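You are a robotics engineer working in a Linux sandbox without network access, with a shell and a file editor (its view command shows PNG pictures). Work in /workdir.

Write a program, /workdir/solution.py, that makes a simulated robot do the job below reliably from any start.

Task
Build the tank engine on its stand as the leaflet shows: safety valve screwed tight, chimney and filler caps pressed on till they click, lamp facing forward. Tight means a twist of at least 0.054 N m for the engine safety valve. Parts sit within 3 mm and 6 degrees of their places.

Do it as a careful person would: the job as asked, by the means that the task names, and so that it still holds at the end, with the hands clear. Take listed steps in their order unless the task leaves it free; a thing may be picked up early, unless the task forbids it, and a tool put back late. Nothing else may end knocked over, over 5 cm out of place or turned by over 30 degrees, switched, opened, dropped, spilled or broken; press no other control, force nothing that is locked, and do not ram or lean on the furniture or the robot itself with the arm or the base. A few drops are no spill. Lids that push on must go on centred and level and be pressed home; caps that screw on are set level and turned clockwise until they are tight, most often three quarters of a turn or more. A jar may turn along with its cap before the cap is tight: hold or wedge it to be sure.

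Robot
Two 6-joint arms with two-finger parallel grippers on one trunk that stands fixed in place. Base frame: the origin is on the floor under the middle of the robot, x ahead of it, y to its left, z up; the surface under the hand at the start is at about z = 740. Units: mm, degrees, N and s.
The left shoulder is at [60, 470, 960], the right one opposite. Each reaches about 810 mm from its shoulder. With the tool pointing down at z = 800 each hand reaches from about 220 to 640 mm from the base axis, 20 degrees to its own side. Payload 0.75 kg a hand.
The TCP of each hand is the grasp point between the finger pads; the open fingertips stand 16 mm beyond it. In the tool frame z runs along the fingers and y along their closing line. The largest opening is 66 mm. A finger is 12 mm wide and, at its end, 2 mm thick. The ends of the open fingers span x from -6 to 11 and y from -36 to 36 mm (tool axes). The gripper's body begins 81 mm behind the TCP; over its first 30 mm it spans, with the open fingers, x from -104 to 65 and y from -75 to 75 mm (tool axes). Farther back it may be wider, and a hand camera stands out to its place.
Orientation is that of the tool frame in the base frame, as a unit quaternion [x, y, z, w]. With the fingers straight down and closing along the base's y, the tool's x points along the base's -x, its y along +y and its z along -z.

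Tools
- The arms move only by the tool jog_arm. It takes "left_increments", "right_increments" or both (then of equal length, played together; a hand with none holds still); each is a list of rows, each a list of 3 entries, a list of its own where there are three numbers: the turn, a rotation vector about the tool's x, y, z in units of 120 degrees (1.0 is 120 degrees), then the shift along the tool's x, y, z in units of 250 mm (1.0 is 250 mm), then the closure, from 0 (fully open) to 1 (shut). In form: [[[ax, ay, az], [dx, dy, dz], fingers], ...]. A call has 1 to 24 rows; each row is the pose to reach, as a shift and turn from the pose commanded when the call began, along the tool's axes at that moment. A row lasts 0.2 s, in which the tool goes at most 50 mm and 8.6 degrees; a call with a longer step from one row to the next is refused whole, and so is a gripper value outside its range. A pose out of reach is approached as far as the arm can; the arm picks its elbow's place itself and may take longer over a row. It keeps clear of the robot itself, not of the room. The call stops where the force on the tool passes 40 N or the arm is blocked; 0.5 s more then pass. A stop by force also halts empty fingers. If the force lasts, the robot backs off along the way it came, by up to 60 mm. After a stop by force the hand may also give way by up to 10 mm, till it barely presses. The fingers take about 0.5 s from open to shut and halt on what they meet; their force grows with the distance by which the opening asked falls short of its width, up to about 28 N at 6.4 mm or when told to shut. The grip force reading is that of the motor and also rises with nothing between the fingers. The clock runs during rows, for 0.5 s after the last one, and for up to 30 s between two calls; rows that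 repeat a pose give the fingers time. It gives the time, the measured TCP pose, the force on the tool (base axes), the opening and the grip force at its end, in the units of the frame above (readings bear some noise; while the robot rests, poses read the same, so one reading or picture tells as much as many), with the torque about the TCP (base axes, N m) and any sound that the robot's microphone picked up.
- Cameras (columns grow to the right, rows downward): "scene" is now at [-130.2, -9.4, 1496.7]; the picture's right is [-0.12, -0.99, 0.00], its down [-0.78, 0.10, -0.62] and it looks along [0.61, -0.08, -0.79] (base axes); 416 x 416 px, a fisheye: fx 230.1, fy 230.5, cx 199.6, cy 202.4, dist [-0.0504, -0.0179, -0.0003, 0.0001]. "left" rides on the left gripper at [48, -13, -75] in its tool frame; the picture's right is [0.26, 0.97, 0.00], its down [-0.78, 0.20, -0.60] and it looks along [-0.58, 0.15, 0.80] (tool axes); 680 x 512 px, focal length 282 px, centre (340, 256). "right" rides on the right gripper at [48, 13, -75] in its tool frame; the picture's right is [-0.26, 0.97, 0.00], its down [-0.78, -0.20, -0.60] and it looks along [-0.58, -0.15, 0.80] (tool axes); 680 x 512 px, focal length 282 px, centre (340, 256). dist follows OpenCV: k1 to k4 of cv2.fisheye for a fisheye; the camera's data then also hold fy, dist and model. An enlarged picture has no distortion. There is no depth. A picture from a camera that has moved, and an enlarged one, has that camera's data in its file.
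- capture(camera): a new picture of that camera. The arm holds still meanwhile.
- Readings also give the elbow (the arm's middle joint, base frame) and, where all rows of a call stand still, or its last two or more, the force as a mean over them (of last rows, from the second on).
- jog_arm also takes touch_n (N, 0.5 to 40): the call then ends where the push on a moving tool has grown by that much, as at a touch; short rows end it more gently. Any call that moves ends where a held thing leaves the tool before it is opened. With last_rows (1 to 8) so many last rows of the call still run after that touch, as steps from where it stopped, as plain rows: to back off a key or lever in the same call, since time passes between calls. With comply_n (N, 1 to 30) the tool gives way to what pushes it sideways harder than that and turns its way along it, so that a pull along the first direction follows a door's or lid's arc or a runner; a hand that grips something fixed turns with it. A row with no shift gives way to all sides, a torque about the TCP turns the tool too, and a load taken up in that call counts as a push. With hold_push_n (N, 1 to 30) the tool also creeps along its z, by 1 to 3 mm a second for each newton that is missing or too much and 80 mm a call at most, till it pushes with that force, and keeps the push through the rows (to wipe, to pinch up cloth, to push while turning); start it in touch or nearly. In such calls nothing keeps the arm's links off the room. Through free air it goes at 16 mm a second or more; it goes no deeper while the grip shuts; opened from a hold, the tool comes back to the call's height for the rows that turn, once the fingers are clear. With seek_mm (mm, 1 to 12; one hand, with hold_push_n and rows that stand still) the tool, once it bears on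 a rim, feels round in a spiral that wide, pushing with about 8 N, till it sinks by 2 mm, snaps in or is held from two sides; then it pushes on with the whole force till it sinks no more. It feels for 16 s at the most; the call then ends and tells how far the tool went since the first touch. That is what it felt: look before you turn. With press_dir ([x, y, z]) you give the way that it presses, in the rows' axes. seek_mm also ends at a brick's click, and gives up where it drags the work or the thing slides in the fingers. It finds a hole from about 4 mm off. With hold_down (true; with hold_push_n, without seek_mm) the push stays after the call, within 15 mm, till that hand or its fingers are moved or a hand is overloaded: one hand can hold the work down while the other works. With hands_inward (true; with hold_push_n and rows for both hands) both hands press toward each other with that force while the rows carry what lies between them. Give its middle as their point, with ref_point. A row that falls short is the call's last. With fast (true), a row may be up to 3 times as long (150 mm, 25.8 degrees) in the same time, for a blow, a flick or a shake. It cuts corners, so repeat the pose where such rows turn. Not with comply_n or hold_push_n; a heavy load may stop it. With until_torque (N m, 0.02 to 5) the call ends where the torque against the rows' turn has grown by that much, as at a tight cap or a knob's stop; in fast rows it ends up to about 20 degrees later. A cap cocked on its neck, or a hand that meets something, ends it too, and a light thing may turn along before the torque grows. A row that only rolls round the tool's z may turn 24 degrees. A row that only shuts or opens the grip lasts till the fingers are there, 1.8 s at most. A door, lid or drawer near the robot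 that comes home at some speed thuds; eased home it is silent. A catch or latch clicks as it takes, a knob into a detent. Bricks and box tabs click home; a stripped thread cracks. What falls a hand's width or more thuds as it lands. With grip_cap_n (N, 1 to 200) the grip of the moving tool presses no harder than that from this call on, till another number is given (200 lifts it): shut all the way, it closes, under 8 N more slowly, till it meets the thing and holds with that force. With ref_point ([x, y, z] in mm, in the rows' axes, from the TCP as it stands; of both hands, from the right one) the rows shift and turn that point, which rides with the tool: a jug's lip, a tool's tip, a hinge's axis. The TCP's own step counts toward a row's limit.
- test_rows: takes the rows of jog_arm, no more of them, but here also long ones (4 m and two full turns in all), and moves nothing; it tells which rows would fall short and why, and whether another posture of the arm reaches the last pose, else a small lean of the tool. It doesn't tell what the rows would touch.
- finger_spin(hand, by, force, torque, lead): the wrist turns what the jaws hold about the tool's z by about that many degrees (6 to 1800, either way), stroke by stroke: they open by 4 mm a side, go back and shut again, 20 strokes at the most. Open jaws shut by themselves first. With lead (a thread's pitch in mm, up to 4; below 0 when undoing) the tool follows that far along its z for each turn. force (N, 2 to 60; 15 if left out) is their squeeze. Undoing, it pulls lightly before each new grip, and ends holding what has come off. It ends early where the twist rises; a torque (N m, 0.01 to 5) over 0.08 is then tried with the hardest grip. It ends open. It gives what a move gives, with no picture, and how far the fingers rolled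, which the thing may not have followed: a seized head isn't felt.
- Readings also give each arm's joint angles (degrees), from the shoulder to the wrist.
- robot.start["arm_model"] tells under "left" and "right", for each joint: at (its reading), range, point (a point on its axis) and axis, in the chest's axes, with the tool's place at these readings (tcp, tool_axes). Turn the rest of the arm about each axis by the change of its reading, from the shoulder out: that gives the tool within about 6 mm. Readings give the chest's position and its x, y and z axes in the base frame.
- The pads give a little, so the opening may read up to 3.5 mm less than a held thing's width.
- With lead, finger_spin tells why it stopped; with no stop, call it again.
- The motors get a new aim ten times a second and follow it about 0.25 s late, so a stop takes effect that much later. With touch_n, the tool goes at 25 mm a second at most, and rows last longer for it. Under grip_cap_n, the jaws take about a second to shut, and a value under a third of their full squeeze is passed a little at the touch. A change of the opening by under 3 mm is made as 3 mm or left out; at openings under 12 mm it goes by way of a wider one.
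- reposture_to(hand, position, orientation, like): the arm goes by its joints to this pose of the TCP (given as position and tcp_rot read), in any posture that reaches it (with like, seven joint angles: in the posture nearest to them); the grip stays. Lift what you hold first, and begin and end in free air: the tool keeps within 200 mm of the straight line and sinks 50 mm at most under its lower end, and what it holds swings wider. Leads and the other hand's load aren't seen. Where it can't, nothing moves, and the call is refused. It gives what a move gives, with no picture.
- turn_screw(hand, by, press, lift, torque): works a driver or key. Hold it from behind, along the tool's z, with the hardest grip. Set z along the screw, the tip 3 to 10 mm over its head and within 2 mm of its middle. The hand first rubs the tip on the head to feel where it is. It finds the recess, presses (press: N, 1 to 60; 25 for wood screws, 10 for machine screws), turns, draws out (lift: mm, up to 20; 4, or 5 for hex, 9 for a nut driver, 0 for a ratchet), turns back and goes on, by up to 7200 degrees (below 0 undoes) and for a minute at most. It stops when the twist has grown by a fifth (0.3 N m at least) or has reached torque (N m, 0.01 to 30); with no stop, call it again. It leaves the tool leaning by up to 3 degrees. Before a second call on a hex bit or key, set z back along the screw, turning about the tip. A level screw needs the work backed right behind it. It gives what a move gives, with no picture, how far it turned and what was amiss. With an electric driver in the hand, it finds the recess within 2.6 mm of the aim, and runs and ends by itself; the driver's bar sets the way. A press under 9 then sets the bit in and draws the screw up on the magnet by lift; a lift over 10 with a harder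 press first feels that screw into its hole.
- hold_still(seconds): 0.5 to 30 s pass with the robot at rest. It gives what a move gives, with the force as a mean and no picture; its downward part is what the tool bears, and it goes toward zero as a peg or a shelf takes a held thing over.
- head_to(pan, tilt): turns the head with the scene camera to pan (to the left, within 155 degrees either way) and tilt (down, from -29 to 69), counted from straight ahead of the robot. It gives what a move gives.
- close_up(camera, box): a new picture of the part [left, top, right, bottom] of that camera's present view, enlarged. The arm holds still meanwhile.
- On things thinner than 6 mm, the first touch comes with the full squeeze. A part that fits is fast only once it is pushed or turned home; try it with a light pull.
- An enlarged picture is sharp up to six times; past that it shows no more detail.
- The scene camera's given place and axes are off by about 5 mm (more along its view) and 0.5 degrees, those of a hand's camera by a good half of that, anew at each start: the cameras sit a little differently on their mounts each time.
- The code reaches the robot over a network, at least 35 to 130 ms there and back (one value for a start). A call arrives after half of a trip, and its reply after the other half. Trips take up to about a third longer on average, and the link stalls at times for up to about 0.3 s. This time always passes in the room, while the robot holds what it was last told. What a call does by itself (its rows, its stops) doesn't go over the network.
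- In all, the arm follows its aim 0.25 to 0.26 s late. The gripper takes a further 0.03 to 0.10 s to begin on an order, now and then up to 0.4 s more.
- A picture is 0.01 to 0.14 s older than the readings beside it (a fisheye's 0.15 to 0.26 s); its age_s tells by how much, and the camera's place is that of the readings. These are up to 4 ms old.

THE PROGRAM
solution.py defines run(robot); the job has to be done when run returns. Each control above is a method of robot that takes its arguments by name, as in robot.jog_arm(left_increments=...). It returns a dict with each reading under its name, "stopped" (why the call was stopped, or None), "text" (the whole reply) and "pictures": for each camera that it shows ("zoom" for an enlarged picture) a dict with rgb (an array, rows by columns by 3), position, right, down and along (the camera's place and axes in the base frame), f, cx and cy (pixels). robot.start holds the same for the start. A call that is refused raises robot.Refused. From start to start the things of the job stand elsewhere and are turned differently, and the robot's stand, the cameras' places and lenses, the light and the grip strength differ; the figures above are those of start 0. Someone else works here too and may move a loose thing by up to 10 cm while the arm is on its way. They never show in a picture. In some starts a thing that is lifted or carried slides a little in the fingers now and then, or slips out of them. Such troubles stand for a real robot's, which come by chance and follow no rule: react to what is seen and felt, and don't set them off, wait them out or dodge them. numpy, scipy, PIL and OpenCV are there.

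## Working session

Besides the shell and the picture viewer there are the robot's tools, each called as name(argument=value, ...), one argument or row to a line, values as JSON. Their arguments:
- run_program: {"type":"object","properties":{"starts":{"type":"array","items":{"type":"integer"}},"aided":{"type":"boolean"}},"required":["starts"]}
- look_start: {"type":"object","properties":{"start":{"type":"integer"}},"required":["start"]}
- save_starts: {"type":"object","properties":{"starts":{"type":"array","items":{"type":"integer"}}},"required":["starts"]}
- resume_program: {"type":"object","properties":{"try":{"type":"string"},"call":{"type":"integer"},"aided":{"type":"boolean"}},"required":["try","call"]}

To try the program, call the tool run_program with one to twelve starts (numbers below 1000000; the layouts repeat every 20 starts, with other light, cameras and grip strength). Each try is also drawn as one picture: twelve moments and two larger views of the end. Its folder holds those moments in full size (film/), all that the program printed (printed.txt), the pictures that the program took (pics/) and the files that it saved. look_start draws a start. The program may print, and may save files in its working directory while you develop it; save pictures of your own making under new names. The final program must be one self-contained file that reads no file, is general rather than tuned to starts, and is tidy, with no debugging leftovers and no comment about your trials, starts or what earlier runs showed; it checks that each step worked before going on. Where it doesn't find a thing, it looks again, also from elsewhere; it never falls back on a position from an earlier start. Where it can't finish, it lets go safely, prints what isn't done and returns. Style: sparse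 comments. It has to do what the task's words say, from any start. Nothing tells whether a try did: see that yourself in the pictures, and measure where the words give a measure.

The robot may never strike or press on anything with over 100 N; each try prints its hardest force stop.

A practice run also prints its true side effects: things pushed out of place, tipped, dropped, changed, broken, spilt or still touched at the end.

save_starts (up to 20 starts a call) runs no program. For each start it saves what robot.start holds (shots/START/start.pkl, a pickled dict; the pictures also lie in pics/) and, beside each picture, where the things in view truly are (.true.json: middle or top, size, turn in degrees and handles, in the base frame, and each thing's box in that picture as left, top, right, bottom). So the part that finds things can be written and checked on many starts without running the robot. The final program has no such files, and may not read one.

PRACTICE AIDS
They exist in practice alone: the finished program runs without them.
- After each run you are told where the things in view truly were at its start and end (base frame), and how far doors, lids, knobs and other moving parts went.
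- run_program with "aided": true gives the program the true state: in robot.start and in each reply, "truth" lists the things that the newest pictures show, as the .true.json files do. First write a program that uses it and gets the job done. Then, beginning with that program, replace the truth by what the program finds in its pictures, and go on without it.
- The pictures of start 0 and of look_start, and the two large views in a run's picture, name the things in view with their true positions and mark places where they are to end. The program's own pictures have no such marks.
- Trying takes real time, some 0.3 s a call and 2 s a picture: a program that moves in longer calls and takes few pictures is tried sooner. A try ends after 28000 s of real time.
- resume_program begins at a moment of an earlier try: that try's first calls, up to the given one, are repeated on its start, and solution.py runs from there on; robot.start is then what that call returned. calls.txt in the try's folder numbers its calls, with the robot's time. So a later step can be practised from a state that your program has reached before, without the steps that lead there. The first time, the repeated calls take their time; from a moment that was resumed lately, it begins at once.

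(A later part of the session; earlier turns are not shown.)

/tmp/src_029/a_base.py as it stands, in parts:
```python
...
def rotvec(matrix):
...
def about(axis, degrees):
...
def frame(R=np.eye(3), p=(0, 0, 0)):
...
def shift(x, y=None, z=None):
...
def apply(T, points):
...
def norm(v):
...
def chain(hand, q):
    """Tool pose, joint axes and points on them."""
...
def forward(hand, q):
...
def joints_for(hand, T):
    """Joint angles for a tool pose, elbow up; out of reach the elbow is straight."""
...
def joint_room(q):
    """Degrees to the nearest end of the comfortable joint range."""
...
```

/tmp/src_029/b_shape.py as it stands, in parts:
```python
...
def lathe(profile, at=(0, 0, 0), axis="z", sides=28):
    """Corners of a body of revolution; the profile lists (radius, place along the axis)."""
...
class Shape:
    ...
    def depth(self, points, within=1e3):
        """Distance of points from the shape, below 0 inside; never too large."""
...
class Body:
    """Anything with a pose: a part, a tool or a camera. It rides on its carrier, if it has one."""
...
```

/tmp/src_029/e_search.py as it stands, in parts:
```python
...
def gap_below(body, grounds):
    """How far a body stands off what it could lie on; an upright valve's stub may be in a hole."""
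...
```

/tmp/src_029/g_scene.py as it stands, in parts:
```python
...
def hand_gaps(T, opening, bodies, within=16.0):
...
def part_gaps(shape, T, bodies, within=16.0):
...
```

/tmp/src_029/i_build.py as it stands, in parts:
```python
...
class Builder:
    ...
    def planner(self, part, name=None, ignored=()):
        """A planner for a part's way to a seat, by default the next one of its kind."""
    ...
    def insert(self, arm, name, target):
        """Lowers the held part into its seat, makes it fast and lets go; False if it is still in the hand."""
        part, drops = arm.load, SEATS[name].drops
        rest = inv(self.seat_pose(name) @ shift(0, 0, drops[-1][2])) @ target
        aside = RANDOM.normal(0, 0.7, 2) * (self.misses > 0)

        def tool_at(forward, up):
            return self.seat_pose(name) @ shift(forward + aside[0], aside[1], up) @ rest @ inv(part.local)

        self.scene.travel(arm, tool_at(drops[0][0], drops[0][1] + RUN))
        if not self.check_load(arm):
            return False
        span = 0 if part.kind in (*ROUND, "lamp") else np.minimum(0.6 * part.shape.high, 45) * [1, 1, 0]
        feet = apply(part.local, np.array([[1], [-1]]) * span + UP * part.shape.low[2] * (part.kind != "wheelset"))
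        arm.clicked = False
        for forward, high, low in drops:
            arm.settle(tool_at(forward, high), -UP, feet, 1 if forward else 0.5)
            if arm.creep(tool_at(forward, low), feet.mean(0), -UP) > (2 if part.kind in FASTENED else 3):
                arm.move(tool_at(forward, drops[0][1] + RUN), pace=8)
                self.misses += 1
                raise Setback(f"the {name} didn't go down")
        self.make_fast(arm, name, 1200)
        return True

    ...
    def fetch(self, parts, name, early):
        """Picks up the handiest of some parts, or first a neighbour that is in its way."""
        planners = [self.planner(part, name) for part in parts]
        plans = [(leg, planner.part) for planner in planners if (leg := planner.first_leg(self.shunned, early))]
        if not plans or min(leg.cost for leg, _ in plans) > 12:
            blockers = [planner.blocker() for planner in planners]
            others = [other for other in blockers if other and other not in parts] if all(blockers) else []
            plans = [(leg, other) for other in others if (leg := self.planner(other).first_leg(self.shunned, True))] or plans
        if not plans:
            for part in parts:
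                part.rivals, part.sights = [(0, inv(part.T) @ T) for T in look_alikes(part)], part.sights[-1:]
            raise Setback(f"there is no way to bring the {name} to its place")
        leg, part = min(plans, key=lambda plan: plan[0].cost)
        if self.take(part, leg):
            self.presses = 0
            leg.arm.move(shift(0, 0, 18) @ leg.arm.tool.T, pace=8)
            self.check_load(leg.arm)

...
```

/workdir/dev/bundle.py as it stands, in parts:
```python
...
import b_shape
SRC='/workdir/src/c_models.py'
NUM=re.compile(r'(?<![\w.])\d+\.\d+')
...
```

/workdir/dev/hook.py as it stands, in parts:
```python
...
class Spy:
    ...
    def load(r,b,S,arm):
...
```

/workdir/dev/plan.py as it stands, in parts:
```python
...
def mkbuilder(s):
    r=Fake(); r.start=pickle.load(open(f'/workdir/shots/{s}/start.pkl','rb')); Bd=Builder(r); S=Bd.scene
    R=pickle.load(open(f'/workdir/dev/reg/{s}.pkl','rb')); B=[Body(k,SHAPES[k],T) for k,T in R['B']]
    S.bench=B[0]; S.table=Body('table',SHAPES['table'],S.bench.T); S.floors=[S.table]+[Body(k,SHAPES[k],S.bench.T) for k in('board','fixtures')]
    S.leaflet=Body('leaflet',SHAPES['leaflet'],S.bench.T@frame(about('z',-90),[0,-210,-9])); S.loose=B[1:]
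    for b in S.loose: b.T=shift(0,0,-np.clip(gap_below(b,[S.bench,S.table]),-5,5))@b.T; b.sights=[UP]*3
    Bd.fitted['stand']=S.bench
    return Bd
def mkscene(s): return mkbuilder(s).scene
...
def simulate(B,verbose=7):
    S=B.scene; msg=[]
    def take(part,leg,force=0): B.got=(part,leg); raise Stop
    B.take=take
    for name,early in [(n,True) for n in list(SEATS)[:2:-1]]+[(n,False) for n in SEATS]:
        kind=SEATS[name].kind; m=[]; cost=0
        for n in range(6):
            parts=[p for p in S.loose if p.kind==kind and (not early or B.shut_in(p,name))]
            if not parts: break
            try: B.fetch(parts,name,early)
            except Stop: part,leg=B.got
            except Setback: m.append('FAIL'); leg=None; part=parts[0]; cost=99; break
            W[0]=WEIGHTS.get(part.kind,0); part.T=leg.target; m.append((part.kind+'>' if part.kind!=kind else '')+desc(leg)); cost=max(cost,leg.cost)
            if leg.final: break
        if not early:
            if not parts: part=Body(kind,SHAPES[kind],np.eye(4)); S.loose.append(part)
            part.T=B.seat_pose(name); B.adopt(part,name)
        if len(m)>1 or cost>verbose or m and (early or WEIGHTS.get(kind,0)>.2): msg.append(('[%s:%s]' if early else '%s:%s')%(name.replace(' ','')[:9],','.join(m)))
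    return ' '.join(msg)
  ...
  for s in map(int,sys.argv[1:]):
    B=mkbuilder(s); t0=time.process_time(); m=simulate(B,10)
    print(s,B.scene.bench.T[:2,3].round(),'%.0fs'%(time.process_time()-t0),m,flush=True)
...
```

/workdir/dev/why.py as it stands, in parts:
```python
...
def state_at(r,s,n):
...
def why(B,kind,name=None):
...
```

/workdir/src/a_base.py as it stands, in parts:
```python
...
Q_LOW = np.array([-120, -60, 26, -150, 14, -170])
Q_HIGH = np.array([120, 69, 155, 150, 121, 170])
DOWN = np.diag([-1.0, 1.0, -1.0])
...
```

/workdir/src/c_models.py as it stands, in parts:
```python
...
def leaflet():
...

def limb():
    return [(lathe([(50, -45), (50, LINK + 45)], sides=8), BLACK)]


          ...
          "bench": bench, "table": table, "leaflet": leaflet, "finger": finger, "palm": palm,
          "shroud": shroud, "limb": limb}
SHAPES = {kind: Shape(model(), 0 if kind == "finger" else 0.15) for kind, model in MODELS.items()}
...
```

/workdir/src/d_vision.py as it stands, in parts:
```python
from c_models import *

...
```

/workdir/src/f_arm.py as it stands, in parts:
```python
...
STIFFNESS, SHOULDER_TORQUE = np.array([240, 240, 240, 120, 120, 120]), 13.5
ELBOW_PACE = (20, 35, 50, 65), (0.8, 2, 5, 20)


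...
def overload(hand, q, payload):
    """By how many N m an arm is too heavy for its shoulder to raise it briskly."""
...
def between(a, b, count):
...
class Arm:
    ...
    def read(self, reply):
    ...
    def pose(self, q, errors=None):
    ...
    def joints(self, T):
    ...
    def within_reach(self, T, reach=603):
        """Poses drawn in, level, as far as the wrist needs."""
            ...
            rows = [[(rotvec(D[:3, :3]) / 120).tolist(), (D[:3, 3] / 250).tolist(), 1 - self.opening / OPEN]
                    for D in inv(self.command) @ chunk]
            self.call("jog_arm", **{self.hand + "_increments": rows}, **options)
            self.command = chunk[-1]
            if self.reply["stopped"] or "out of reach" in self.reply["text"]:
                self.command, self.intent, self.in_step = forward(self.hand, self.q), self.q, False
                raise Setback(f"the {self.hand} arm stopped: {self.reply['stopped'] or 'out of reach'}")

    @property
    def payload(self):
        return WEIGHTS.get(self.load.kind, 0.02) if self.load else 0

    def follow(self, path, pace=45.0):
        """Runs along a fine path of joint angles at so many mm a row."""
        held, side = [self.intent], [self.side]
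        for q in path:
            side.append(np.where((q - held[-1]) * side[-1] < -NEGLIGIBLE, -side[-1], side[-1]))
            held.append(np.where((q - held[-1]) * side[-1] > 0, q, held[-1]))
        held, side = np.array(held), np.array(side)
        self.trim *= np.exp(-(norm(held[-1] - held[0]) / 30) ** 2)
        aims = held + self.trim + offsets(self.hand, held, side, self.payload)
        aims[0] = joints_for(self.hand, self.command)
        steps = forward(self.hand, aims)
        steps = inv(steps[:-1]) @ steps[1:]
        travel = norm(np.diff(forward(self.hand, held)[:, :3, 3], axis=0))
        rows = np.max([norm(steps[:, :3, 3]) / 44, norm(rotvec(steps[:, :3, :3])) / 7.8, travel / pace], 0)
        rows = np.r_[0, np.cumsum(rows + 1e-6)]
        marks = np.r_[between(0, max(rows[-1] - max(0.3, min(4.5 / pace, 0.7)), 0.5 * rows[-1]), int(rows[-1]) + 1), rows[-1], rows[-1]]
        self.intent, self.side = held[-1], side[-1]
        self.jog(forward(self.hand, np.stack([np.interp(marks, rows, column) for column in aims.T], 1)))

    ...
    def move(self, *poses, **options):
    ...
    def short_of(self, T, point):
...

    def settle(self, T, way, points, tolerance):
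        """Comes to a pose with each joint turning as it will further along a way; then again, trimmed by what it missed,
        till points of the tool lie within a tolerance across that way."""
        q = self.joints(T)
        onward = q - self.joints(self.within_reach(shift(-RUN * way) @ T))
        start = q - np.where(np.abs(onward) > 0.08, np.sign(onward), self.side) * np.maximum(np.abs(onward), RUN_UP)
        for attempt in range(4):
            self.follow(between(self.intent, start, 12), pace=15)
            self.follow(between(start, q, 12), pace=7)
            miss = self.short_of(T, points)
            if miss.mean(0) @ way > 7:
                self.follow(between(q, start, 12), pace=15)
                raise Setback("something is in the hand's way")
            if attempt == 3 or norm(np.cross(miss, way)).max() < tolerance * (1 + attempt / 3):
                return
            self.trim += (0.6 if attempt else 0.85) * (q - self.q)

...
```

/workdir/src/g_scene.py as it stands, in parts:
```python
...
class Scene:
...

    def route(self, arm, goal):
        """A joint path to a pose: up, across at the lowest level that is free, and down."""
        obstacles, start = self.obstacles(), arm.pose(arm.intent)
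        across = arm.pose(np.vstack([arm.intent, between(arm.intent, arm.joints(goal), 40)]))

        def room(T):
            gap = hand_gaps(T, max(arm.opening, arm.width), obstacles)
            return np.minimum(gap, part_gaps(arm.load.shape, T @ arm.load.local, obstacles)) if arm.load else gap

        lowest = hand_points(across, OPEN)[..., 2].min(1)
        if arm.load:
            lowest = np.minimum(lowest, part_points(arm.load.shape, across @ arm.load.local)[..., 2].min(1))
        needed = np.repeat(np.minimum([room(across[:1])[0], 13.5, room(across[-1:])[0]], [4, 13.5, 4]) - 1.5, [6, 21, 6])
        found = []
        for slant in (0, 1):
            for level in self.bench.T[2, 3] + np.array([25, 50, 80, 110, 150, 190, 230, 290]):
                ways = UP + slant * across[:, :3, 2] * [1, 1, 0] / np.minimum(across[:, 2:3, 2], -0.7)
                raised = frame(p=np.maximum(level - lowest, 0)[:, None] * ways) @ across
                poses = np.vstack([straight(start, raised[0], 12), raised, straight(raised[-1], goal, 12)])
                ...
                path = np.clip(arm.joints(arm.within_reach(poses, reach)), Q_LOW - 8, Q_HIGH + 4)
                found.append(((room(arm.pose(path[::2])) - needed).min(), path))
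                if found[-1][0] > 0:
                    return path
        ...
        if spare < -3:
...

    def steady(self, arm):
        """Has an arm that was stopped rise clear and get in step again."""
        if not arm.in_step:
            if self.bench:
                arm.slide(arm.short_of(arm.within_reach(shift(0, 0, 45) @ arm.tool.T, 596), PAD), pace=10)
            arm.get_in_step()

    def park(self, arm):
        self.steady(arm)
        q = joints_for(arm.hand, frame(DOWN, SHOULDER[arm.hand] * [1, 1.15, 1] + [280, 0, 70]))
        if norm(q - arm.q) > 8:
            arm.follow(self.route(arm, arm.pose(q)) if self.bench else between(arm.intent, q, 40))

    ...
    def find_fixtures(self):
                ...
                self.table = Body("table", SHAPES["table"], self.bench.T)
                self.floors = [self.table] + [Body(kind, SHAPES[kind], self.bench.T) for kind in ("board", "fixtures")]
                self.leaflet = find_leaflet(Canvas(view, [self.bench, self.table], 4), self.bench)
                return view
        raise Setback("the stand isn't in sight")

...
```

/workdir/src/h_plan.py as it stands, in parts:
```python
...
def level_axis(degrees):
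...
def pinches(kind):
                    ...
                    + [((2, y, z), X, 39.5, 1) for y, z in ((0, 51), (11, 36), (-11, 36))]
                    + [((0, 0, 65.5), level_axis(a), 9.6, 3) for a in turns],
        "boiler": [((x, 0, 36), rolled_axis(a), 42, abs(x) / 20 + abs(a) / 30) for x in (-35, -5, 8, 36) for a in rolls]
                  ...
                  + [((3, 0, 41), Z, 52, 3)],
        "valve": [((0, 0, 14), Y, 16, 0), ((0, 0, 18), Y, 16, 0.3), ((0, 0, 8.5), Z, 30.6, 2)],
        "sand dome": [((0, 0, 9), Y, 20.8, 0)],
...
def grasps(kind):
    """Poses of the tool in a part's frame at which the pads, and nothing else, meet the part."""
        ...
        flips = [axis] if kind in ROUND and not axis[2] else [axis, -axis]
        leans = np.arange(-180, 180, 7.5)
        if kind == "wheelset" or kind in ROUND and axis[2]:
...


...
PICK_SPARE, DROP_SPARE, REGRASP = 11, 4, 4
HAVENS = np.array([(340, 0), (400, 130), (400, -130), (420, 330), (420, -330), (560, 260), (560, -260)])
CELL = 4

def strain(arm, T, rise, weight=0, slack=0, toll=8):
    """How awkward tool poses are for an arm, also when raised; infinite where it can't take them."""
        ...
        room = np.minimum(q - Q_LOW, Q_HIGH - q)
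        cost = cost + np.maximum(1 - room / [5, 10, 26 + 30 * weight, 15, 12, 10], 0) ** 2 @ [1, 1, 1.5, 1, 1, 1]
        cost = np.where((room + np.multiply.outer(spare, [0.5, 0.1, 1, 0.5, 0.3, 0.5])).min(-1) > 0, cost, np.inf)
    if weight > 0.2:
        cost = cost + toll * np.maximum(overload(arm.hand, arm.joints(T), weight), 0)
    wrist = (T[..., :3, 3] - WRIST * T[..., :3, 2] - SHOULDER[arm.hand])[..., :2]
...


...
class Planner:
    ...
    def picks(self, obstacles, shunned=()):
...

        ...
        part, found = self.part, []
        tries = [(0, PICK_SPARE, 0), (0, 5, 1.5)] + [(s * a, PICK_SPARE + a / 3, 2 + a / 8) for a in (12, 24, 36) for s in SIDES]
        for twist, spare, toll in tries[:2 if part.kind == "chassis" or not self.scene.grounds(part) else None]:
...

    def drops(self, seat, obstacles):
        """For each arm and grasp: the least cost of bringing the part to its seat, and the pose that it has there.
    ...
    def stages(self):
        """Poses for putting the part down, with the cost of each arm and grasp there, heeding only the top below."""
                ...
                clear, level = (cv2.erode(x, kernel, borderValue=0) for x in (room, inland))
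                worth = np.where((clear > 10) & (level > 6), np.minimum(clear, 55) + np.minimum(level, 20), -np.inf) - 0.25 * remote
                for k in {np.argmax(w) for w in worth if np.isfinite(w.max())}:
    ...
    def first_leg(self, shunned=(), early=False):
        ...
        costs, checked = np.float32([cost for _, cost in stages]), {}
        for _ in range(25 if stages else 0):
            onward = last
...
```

View /workdir/v/a.png

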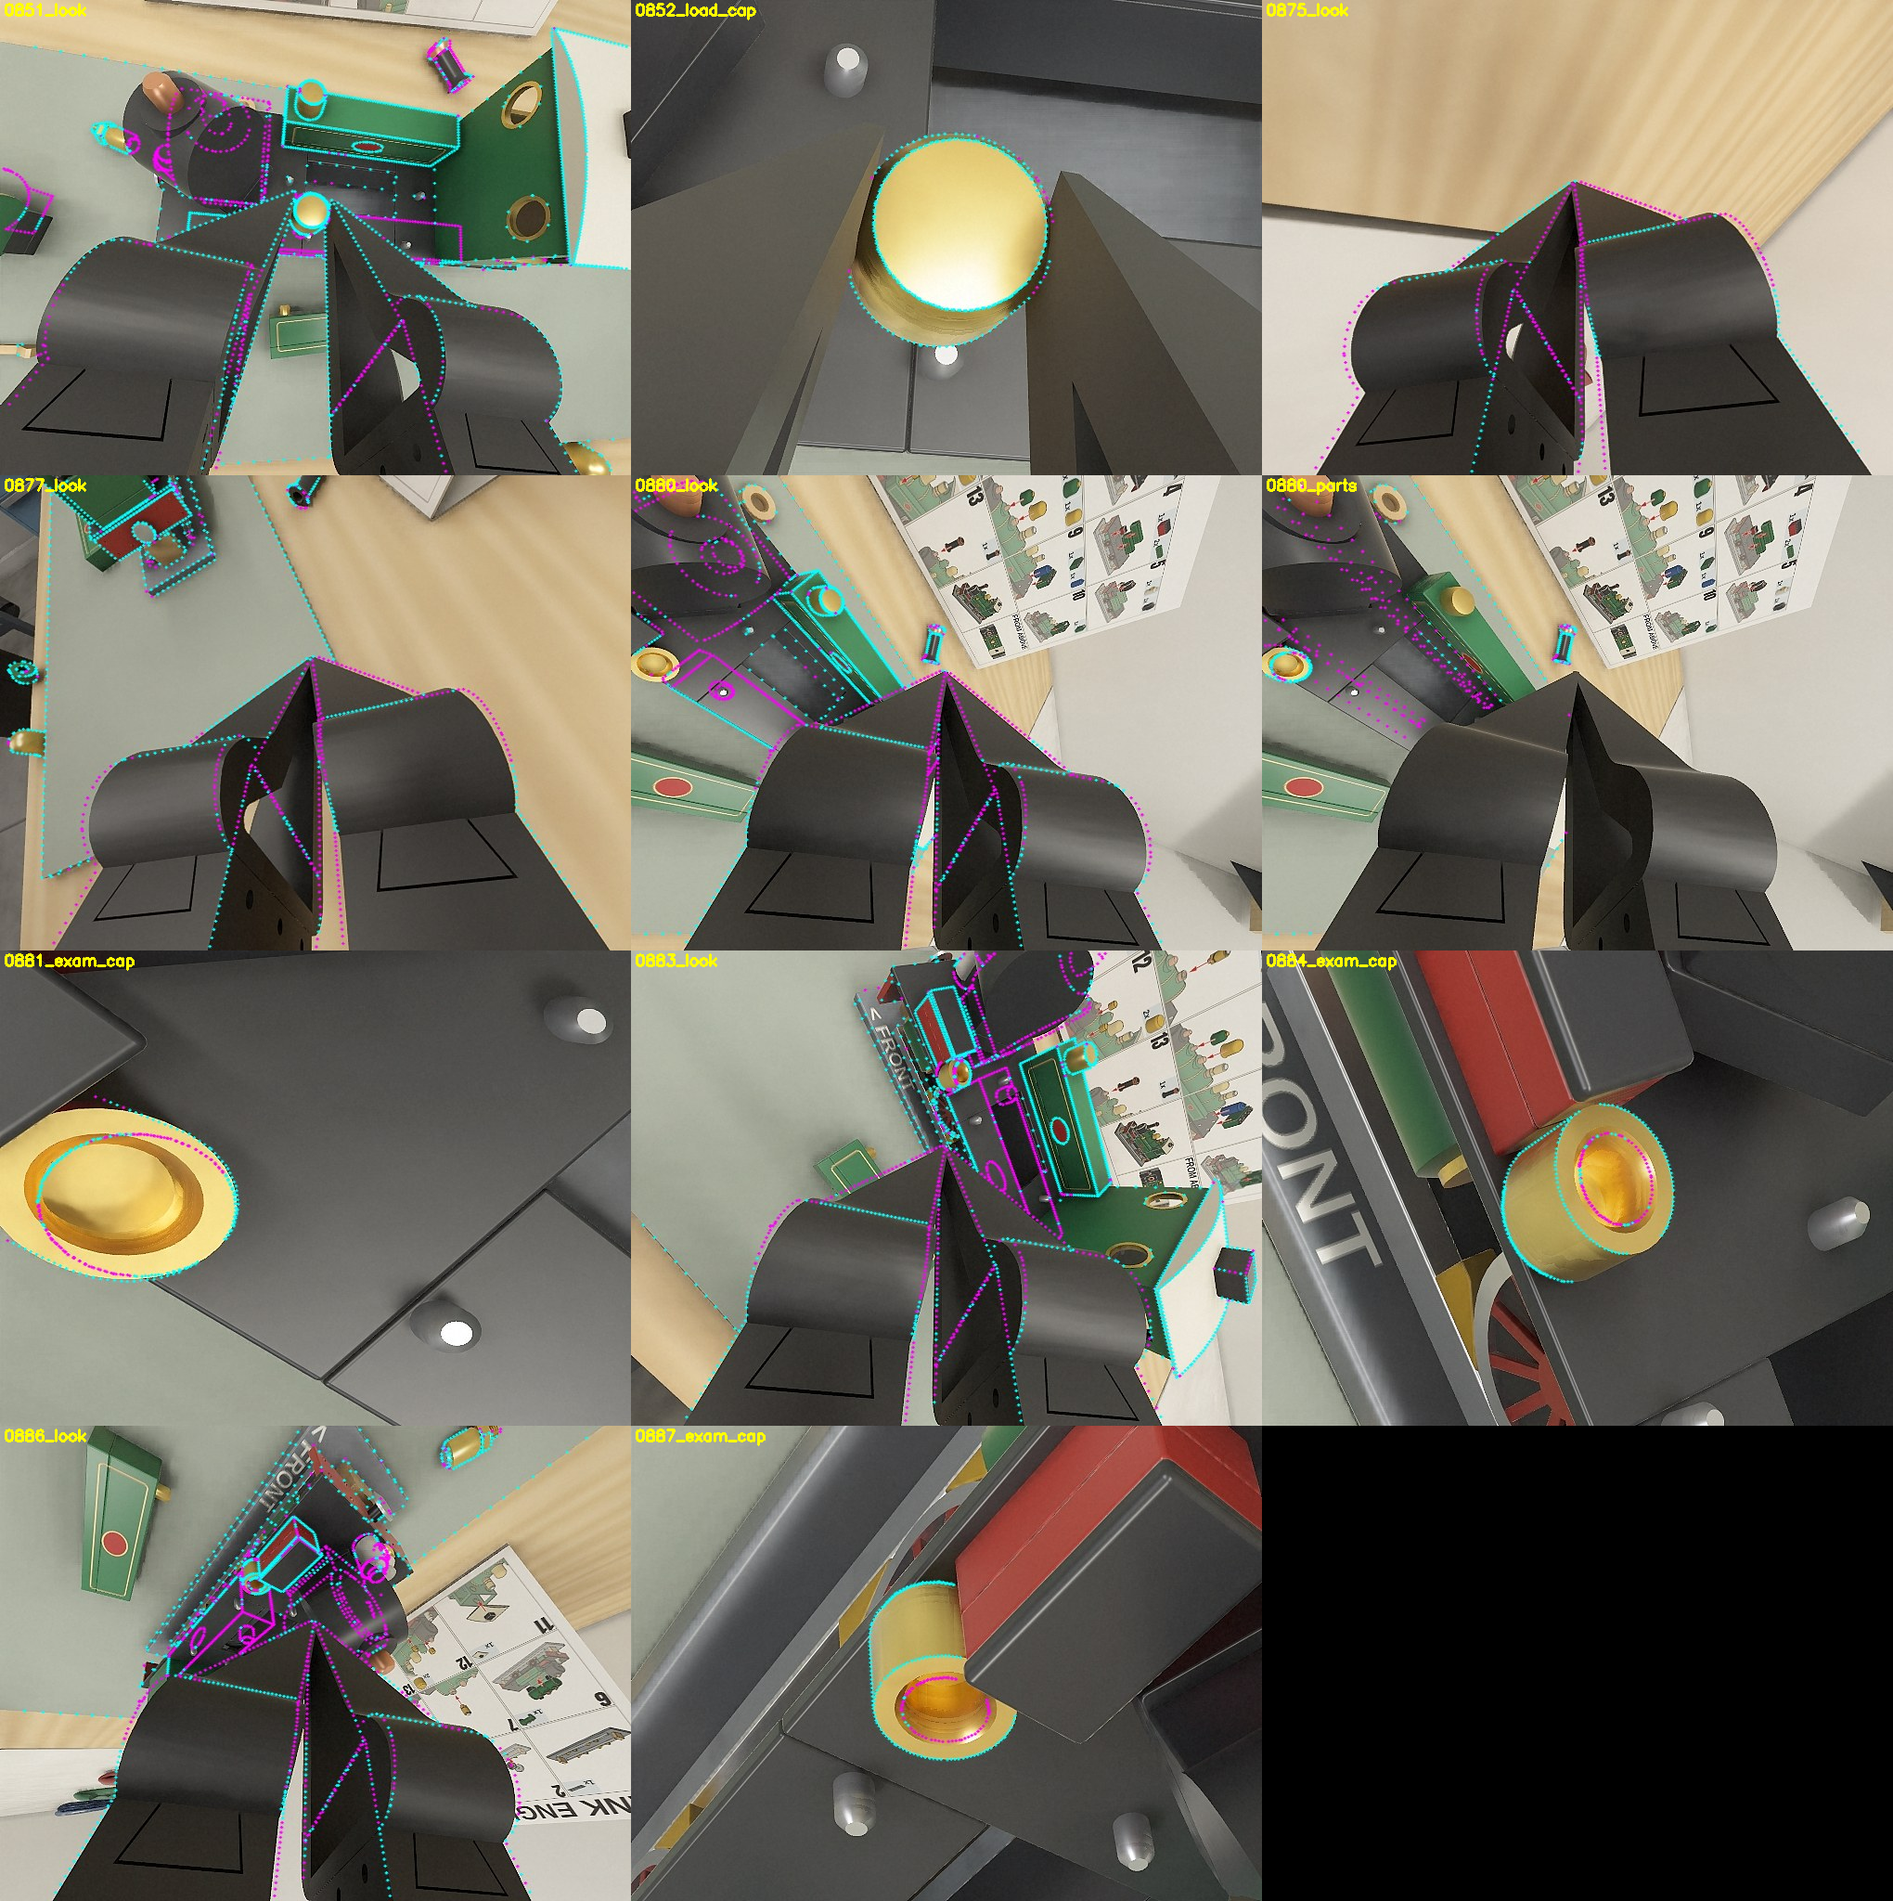

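```bash
cd /workdir && cat > /tmp/ed.py <<'E'
def sub(f,a,b,n=1):
    f='/workdir/src/'+f+'.py' if '/' not in f else f
    s=open(f).read(); assert s.count(a)>=1,(f,a); open(f,'w').write(s.replace(a,b) if n==0 else s.replace(a,b,n))
E
python3 - <<'E'
import sys; sys.path.insert(0,'/tmp')
from ed import sub
sub('f_arm','''        rows = np.max([norm(steps[:, :3, 3]) / 44, norm(rotvec(steps[:, :3, :3])) / 7.8, travel / pace], 0)
''','''        rise = -np.diff(held[:, 1]) / np.interp(overload(self.hand, held[1:], self.payload), *SHOULDER_PACE)
        rows = np.max([norm(steps[:, :3, 3]) / 44, norm(rotvec(steps[:, :3, :3])) / 7.8, travel / pace, rise], 0)
''')
sub('f_arm','ELBOW_PACE = (20, 35, 50, 65), (0.8, 2, 5, 20)\n','''# Degrees a row: for the elbow by its angle, for a rising shoulder by its overload.
ELBOW_PACE, SHOULDER_PACE = ((20, 35, 50, 65), (0.8, 2, 5, 20)), ((-1.2, -0.6, 0, 0.5), (8, 2.5, 0.8, 0.35))
''')
sub('f_arm','''    def settle(self''','''    def stir(self, T, point):
        """Leans lightly on what a point of the tool has met and feels round in a spiral; True once it sinks."""
        left, start = -self.short_of(T, point)[2], RANDOM.uniform(0, 360)
        for turns in between(0, 3, 72).reshape(6, -1):
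            ring = about("z", start + 360 * turns)[:, 0] * (1.5 + turns[:, None])
            self.follow(self.joints(self.within_reach(frame(p=ring + (left - 6) * UP) @ T)), pace=2.5)
            if left + self.short_of(T, point)[2] > 2.5:
                return True
        return False

    def settle(self''')
sub('g_scene','''    def route(self, arm, goal):
        """A joint path to a pose: up, across at the lowest level that is free, and down."""
        obstacles, start = self.obstacles(), arm.pose(arm.intent)
        across = arm.pose(np.vstack([arm.intent, between(arm.intent, arm.joints(goal), 40)]))

        def room(T):
            gap = hand_gaps(T, max(arm.opening, arm.width), obstacles)
            return np.minimum(gap, part_gaps(arm.load.shape, T @ arm.load.local, obstacles)) if arm.load else gap

''','''    def room(self, arm, T):
        """How far a hand and its load stay from all else at some poses."""
        gap = hand_gaps(T, max(arm.opening, arm.width), self.obstacles())
        return np.minimum(gap, part_gaps(arm.load.shape, T @ arm.load.local, self.obstacles())) if arm.load else gap

    def route(self, arm, goal):
        """A joint path to a pose: up, across at the lowest level that is free, and down."""
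        start = arm.pose(arm.intent)
        across = arm.pose(np.vstack([arm.intent, between(arm.intent, arm.joints(goal), 40)]))
''')
sub('g_scene','np.minimum([room(across[:1])[0], 13.5, room(across[-1:])[0]], [4, 13.5, 4]) - 1.5, [6, 21, 6])','np.insert(np.minimum(self.room(arm, across[[0, -1]]), 4), 1, 13.5) - 1.5, [6, 21, 6])')
sub('g_scene','found.append(((room(arm.pose(path[::2]))','found.append(((self.room(arm, arm.pose(path[::2]))')
sub('g_scene','''    def steady(self, arm):
        """Has an arm that was stopped rise clear and get in step again."""
        if not arm.in_step:
            if self.bench:
''','''    def relieve(self, arm):
        """Lifts a load that is too much for the shoulder by the elbow, and swings it inward before the shoulder follows."""
        hand, q = arm.hand, arm.intent
        R, wrist = forward(hand, q)[:3, :3], chain(hand, np.r_[q[:2], min(q[2], 23), q[3:]])[2][3]
        turns = RANDOM.normal(0, 1, (600, 3)) * np.linspace(0, 40, 600)[:, None]
        swung = joints_for(hand, frame(rot(turns) @ R, wrist) @ shift(0, 0, WRIST))
        cost = norm(turns) / 40 + 4 * np.maximum(overload(hand, swung, arm.payload), 0) + np.abs(swung - q).max(1) / 100
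        cost[joint_room(swung + [0, -5, 20, 0, 0, 0]) < 0] += 100
        paths = [np.vstack([between(swung[0], swung[i], 8), between(swung[i], swung[i] + [0, -20, 22, 0, 0, 0], 8)])
                 for i in np.argsort(cost)[:60]]
        wanted = min(self.room(arm, arm.pose(swung[:1]))[0], 12) - 2
        path = max(paths, key=lambda path: min(self.room(arm, arm.pose(path)).min(), wanted))
        arm.follow(between(q, swung[0], 8), pace=8)
        arm.follow(path, pace=20)

    def lift(self, arm, goal):
        if arm.overloaded:
            self.relieve(arm)
        else:
            arm.move(goal, pace=8)

    def steady(self, arm):
        """Has an arm that was stopped rise clear and get in step again."""
        if not arm.in_step:
            if self.bench and not arm.overloaded:
''')
sub('g_scene','''        self.steady(arm)
        arm.follow(self.route(arm, arm.within_reach(goal, 600)))''','''        self.steady(arm)
        if arm.overloaded:
            self.relieve(arm)
        arm.follow(self.route(arm, arm.within_reach(goal, 600)))''')
sub('f_arm','''    def follow(self, path''','''    @property
    def overloaded(self):
        return overload(self.hand, self.q, self.payload) > 0.4

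    def follow(self, path''')
sub('g_scene','''for kind in ("board", "fixtures")]
''','''for kind in ("board", "fixtures")]
                self.floors.append(Body("platform", SHAPES["platform"], np.eye(4)))
''')
sub('c_models','''def limb():
    return [(lathe([(50, -45), (50, LINK + 45)], sides=8), BLACK)]
''','''def platform():
    """What the robot keeps its hands away from, in its base frame."""
    return [(box(-100, 205, -700, 700, 700, 858), BLACK)]
''')
sub('c_models','"limb": limb','"platform": platform')
sub('h_plan','def strain(arm, T, rise, weight=0, slack=0, toll=8):','def strain(arm, T, rise, weight=0, slack=0):')
sub('h_plan','cost + toll * np.maximum(overload(arm.hand, arm.joints(T), weight), 0)','cost + 5 * np.maximum(overload(arm.hand, arm.joints(T), weight) + 0.2, 0)')
sub('i_build','''            leg.arm.move(shift(0, 0, 18) @ leg.arm.tool.T, pace=8)''','''            self.scene.lift(leg.arm, shift(0, 0, 18) @ leg.arm.tool.T)''')
sub('i_build','''                arm.move(tool_at(forward, drops[0][1] + RUN), pace=8)''','''                self.scene.lift(arm, tool_at(forward, drops[0][1] + RUN))''')
sub('/workdir/dev/plan.py',"for k in('board','fixtures')]","for k in('board','fixtures')]+[Body('platform',SHAPES['platform'],np.eye(4))]")
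E
grep -n "limb" src/*.py; grep -E "plan wheelset|>>>" runs/029_start1/trace.txt | cut -c1-200 | head -20; grep -n "def likelihood" -A28 src/*.py | cut -c1-170
```

```text
130 216s >>> safety valve: the right arm stopped: stopped in row 3 (right hand): the force on the tool passed its limit at 40 N (the readings are from after the stop); the commanded pose is now the me
133 222s >>> safety valve: the right arm stopped: stopped in row 5 (right hand): the arm was blocked; the commanded pose is now the measured one
136 228s >>> safety valve: the right arm stopped: stopped in row 8 (right hand): the force on the tool passed its limit at 40 N (the readings are from after the stop); the commanded pose is now the me
144 241s  plan wheelset left cost 1.88 final tilts 5 33 w 7.00 0.0s
144 241s  plan wheelset left cost 1.90 final tilts 8 33 w 7.00 0.1s
159 263s  plan wheelset left cost 1.93 final tilts 7 33 w 6.10 0.0s
172 279s  plan wheelset none 0.2s
172 279s >>> rear wheelset: there is no way to bring the rear wheelset to its place
src/e_search.py:197:def likelihood(body, others):
src/e_search.py-198-    """A share to add to the evidence for a pose: less where it would fall over or is upside down, more where it is upright."""
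src/e_search.py-199-    points = apply(body.T, np.vstack([body.shape.skin(1500)[0], hull_corners(body.shape)]))
src/e_search.py-200-    near = [other for other in others if norm(other.middle - body.middle) < other.shape.radius + body.shape.radius]
src/e_search.py-201-    feet = points[np.min([other.shape.depth(apply(inv(other.T), points), 4) for other in near], 0) < 2, :2]
src/e_search.py-202-    feet -= apply(body.T, centre_of_mass(body.shape))[:2]
src/e_search.py-203-    overhang = -(feet @ about("z", np.arange(0, 360, 15))[:, :2, 0].T).max(0).min() if len(feet) else 10
src/e_search.py-204-    upright = np.trunc(body.T[2, 2] / 0.99) * (body.kind != "wheelset")
src/e_search.py-205-    return 0.1 * upright - np.clip(0.03 * (overhang - 1), 0, 0.25)
src/e_search.py-206-
src/e_search.py-207-
src/e_search.py-208-def spin(views, body, others, span, step):
src/e_search.py-209-    """Turns a part about its own axis to where it matches best."""
src/e_search.py-210-    angles = np.arange(-span, span + 1, step)
src/e_search.py-211-    poses = body.T @ frame(about("z", angles))
src/e_search.py-212-    totals = np.array([evidence(views, body.at(T), others).total for T in poses])
src/e_search.py-213-    totals -= np.minimum(np.abs(angles) / 8, 5) + 20 * (poses[:, 2, 0] < -0.6) * (body.carrier is None)
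src/e_search.py-214-    near = np.abs(angles - angles[totals.argmax()]) < min(1.5 * step, 8)
src/e_search.py-215-    body.T = body.T @ frame(about("z", np.average(angles[near], weights=np.exp((totals[near] - totals.max()) / 2))))
src/e_search.py-216-
src/e_search.py-217-
src/e_search.py-218-def polish(view, body, others, grounds):
src/e_search.py-219-    """Fits a part to a view, lying flat on any grounds if it nearly does; returns the evidence for it, and the part."""
src/e_search.py-220-    for reaches in ((0.07 * body.shape.radius + 2.5, 2.5), (2, 1.2)):
src/e_search.py-221-        ups = rests(body.shape)[0][:, 2] @ body.T[:3, :3].T
src/e_search.py-222-        up = ups[np.argmax(ups[:, 2])]
src/e_search.py-223-        flat = bool(grounds) and angle(up, UP) < (12 if reaches[0] > 2 else 3)
src/e_search.py-224-        if flat:
src/e_search.py-225-            body.T = turned(body.T, swing(up, UP), body.middle)
```

```bash
cd /workdir && python3 - <<'E'
import sys; sys.path.insert(0,'/tmp')
from ed import sub
sub('e_search','''feet = points[np.min([other.shape.depth(apply(inv(other.T), points), 4) for other in near], 0) < 2, :2]''','''feet = points[sum(other.shape.depth(apply(inv(other.T), points), 4) < 2 for other in near) > np.zeros(len(points)), :2]''')
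E
timeout 200 python3 - <<'E'
import sys; sys.path.insert(0,'/workdir/dev')
from why import *
B=state_at(29,1,172); why(B,'wheelset','rear wheelset')
S=B.scene; part=[p for p in S.loose if p.kind=='wheelset'][0]; P=B.planner(part,'rear wheelset')
st=list(P.stages()); print(len(st),[ (p[:2,3].round(),np.isfinite(c).sum(1)) for p,c in st[:60:4]])
print(len(P.grasps.tool),len(P.twins))
E
```

```text
wheelset at [327. 319. 766.] z axis [-0.14  0.17  0.98] x axis [0.76 0.65 0.  ] bench [528. -80. 749.] near []
 picks all [10  0] min 0.3 z [-0.12 -0.05 -0.99] q [-28.  21. 125.  -4.  41.  32.] w 7
 picks no loose [10  0] min 0.3 z [-0.12 -0.05 -0.99] q [-28.  21. 125.  -4.  41.  32.] w 7
 picks floors [10  0] min 0.3 z [-0.12 -0.05 -0.99] q [-28.  21. 125.  -4.  41.  32.] w 7
 drops [ 0 10] [inf 0.2]
 leg None
110 [(array([562., 260.]), array([10,  0])), (array([ 539., -268.]), array([ 0, 10])), (array([ 551., -268.]), array([ 0, 10])), (array([558., 236.]), array([10,  0])), (array([418., 353.]), array([10,  0])), (array([562., 232.]), array([10,  0])), (array([558., 236.]), array([10,  0])), (array([562., 248.]), array([10,  0])), (array([550., 236.]), array([10,  0])), (array([ 435., -256.]), array([ 0, 10])), (array([418., 357.]), array([10,  0])), (array([562., 248.]), array([10,  0])), (array([ 451., -260.]), array([ 0, 10])), (array([ 451., -264.]), array([ 0, 10])), (array([554., 228.]), array([10,  0]))]
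10 96
```

```bash
cd /workdir && python3 - <<'E'
import sys; sys.path.insert(0,'/tmp')
from ed import sub
sub('h_plan','- 0.25 * remote','- 0.6 * remote')
sub('h_plan','HAVENS = np.array([(340, 0), (400, 130), (400, -130), (420, 330), (420, -330), (560, 260), (560, -260)])','HAVENS = np.array([(290, 0), (370, 0)] + [(x, s * y) for s in SIDES for x, y in ((390, 130), (420, 330), (560, 260))])')
sub('h_plan','range(25 if stages else 0)','range(80 if stages else 0)')
sub('h_plan','for a in (12, 24, 36) for s in SIDES]','for a in (12, 24, 36, 48) for s in SIDES]')
sub('h_plan','np.arange(-180, 180, 7.5)','np.arange(-180, 180, 5.0)')
sub('h_plan','((0, 0, 8.5), Z, 30.6, 2)],','((0, 0, 2.5), Y, 16, 3), ((0, 0, 8.5), Z, 30.6, 2)],')
sub('h_plan','[((0, 0, 65.5), level_axis(a), 9.6, 3) for a in turns],','[((0, 0, z), level_axis(a), 9.6, z / 2 - 30) for z in (65.5, 67.5) for a in turns],')
sub('h_plan','@ [1, 1, 1.5, 1, 1, 1]','@ [1, 1, 2.5, 1, 1, 1]')
sub('a_base','Q_HIGH = np.array([120, 69,','Q_HIGH = np.array([120, 69.5,')
sub('/workdir/dev/plan.py',"    Bd.fitted['stand']=S.bench","    Bd.fitted['stand']=S.bench\n    for a in S.arms: a.errors[0]=-float(os.environ.get('BACK',0))")
sub('/workdir/dev/plan.py',"if len(m)>1 or cost>verbose or m and (early or WEIGHTS.get(kind,0)>.2):","if len(m)>2 or cost>verbose or m and early:")
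sub('/workdir/dev/plan.py',"m=simulate(B,10)","m=simulate(B,15)")
E
(timeout 570 python3 dev/plan.py 0 1 2 3 4 5 6 7 8 9 > /tmp/a.txt 2>&1 & timeout 570 python3 dev/plan.py 10 11 12 13 14 15 16 17 18 19 > /tmp/b.txt 2>&1; wait; cat /tmp/a.txt /tmp/b.txt)
```

```text
{'chassis': 132, 'cab': 1122, 'boiler': 6036, 'tank': 2136, 'roof': 998, 'smokebox': 3864, 'bunker': 576, 'gas tank': 216, 'wheelset': 14, 'chimney': 486, 'steam dome': 72, 'toolbox': 432, 'sand dome': 72, 'valve': 444, 'lamp': 6326, 'cap': 888} 4.721357579
0 [ 530. -180.] 58s [chimney:R10/19/24] [smokebox:(+0.3 -2.8)R10/46/46] [lamp:R9/30/30] safetyval:L22/47/5,R6/50/40
1 [530. -80.] 65s [leftfille:R9/20/20] safetyval:L17/36/5,R5/50/40
2 [530.  20.] 24s lamp:cab>R6/10/10,R11/30/30,L1/10/10
3 [530. -30.] 57s [lamp:L8/40/40] chassis:(+0.2 -4.4)R17/30/25,(-1.2 +1.3)R10/45/45
4 [ 480. -130.] 41s lamp:R22/3/6,L16/35/55,L1/25/25 smokebox:(+0.7 -2.4)L23/43/40,(-3.9 -1.1)R4/50/30
5 [480.  70.] 30s boiler:(+0.1 -2.5)L21/36/55,(-2.4 -0.2)R9/29/65
6 [480.  20.] 73s [leftfille:R15/30/30] [gastank:R5/20/20] [safetyval:R20/44/40] smokebox:(+0.3 -2.9)L19/30/30,(-4.8 -2.3)L8/30/50,(-4.7 -1.3)L0/10/10
7 [530.  20.] 50s [smokebox:(+0.7 -3.9)L19/45/45]
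8 [480. -30.] 18s [smokebox:(+0.3 -3.7)L9/42/41]
9 [530. -80.] 70s [chimney:R12/41/7] [leftfille:R14/40/40] boiler:(+1.2 +0.0)L34/50/50,(-0.4 -0.2)R4/30/30
{'chassis': 132, 'cab': 1122, 'boiler': 6036, 'tank': 2136, 'roof': 998, 'smokebox': 3864, 'bunker': 576, 'gas tank': 216, 'wheelset': 14, 'chimney': 486, 'steam dome': 72, 'toolbox': 432, 'sand dome': 72, 'valve': 444, 'lamp': 6326, 'cap': 888} 4.685975119
10 [480. -30.] 71s [chimney:R10/31/50] [leftfille:R9/10/10]
11 [530.  20.] 15s safetyval:L15/31/30,R5/45/45
12 [530.  20.] 44s [safetyval:L14/20/5] rightfill:R17/25/25,L9/35/34
13 [480.  70.] 61s [chimney:L13/33/10] [leftfille:L21/50/50] [lamp:L6/20/20]
14 [ 530. -180.] 81s [chimney:R11/29/19] [leftfille:R11/18/25] [smokebox:(+1.0 -2.9)R20/55/55] [lamp:R38/36/35]
15 [480. -30.] 36s [lamp:L7/40/40]
16 [530. -80.] 66s cab:FAIL rightfill:L21/15/15,R15/30/24
17 [530. -80.] 51s [leftfille:R10/25/25] [safetyval:L25/43/40] smokebox:(+0.5 -2.3)L17/50/50,(-1.9 -0.2)L2/41/41
18 [ 480. -130.] 70s [leftfille:R9/35/35]
19 [480.  70.] 64s [safetyval:L16/27/30]
```

```bash
cd /workdir && timeout 200 python3 - <<'E'
import sys; sys.path.insert(0,'/workdir/dev')
from plan import *
from why import why
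B=mkbuilder(16); why(B,'cab','cab'); print(B.scene.leaflet.T.round(1))
cab=[p for p in B.scene.loose if p.kind=='cab'][0]; print(cab.T.round(2), gap_below(cab,[B.scene.bench,B.scene.table]),part_gaps(cab.shape,cab.T[None],[B.scene.leaflet]))
import json
for f in glob.glob('/workdir/shots/16/pics/*scene*true*'): 
    t=json.load(open(f)); t=t['things'] if isinstance(t,dict) else t
    print([x for x in t if 'cab' in x['name'] or 'leaf' in x['name']])
E
ls runs/012_start16 runs/012_start16/film
```

```text
cab at [ 688. -143.  780.] z axis [ 0.89 -0.09  0.45] x axis [-0.45  0.06  0.89] bench [530. -80. 749.] near [('valve', 104)]
 picks all [0 0] min inf z [0.89 0.08 0.45] q [-54.  97.  11. 127.  73. -37.] w 45.0
 picks no loose [0 0] min inf z [0.89 0.08 0.45] q [-54.  97.  11. 127.  73. -37.] w 45.0
 picks floors [0 0] min inf z [0.89 0.08 0.45] q [-54.  97.  11. 127.  73. -37.] w 45.0
 drops [  0 596] [inf 0.2]
 leg None
[[  1.   0.   0. 740.]
 [ -0.   1.   0. -80.]
 [  0.   0.   1. 740.]
 [  0.   0.   0.   1.]]
[[  -0.45   -0.11    0.89  651.23]
 [   0.06   -0.99   -0.09 -139.34]
 [   0.89    0.01    0.45  760.51]
 [   0.      0.      0.      1.  ]] 0.0 [16.]
[{'name': 'engine cab', 'centre': [689.0, -143.0, 779.0], 'size': [45.0, 88.0, 84.0], 'yaw': -6.0, 'tilt': 63, 'foot_top_z': [740.0, 818.0], 'box': [241, 93, 265, 116]}, {'name': 'cab roof', 'centre': [410.0, -417.0, 761.0], 'size': [53.0, 96.0, 25.0], 'yaw': -140.0, 'tilt': 0, 'foot_top_z': [749.0, 774.0], 'box': [303, 154, 324, 174]}]
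runs/012_start16:
calls.txt
film.png
log.pkl
pics
printed.txt
solution.pyls: cannot access 'runs/012_start16/film': No such file or directory
```

```bash
cd /workdir && ls runs/012_start16/pics | head -80 | tr '\n' ' '; python3 - <<'E'
import cv2,glob,numpy as np
F=sorted(glob.glob('/workdir/runs/012_start16/pics/*zoom*.png'))
print(len(F)); ims=[cv2.resize(cv2.imread(f),(300,300)) for f in F[:18]]
while len(ims)%6: ims.append(ims[0]*0)
cv2.imwrite('/workdir/v/a.png',np.vstack([np.hstack(ims[i:i+6]) for i in range(0,len(ims),6)]))
E
```

```text
000_left.json 000_left.png 000_right.json 000_right.png 000_scene.json 000_scene.png 005_scene.json 005_scene.png 006_zoom.json 006_zoom.png 007_zoom.json 007_zoom.png 008_zoom.json 008_zoom.png 009_zoom.json 009_zoom.png 010_zoom.json 010_zoom.png 011_zoom.json 011_zoom.png 012_zoom.json 012_zoom.png 013_zoom.json 013_zoom.png 014_zoom.json 014_zoom.png 015_zoom.json 015_zoom.png 016_zoom.json 016_zoom.png 017_zoom.json 017_zoom.png 019_left.json 019_left.png 020_zoom.json 020_zoom.png 022_left.json 022_left.png 024_zoom.json 024_zoom.png 026_left.json 026_left.png 027_zoom.json 027_zoom.png 029_left.json 029_left.png 030_zoom.json 030_zoom.png 033_left.json 033_left.png 034_zoom.json 034_zoom.png 037_right.json 037_right.png 038_zoom.json 038_zoom.png 041_right.json 041_right.png 042_zoom.json 042_zoom.png 044_right.json 044_right.png 045_zoom.json 045_zoom.png 047_right.json 047_right.png 048_zoom.json 048_zoom.png 051_right.json 051_right.png 052_zoom.json 052_zoom.png 057_right.json 057_right.png 058_left.json 058_left.png 061_right.json 061_right.png 062_left.json 062_left.png 22
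```

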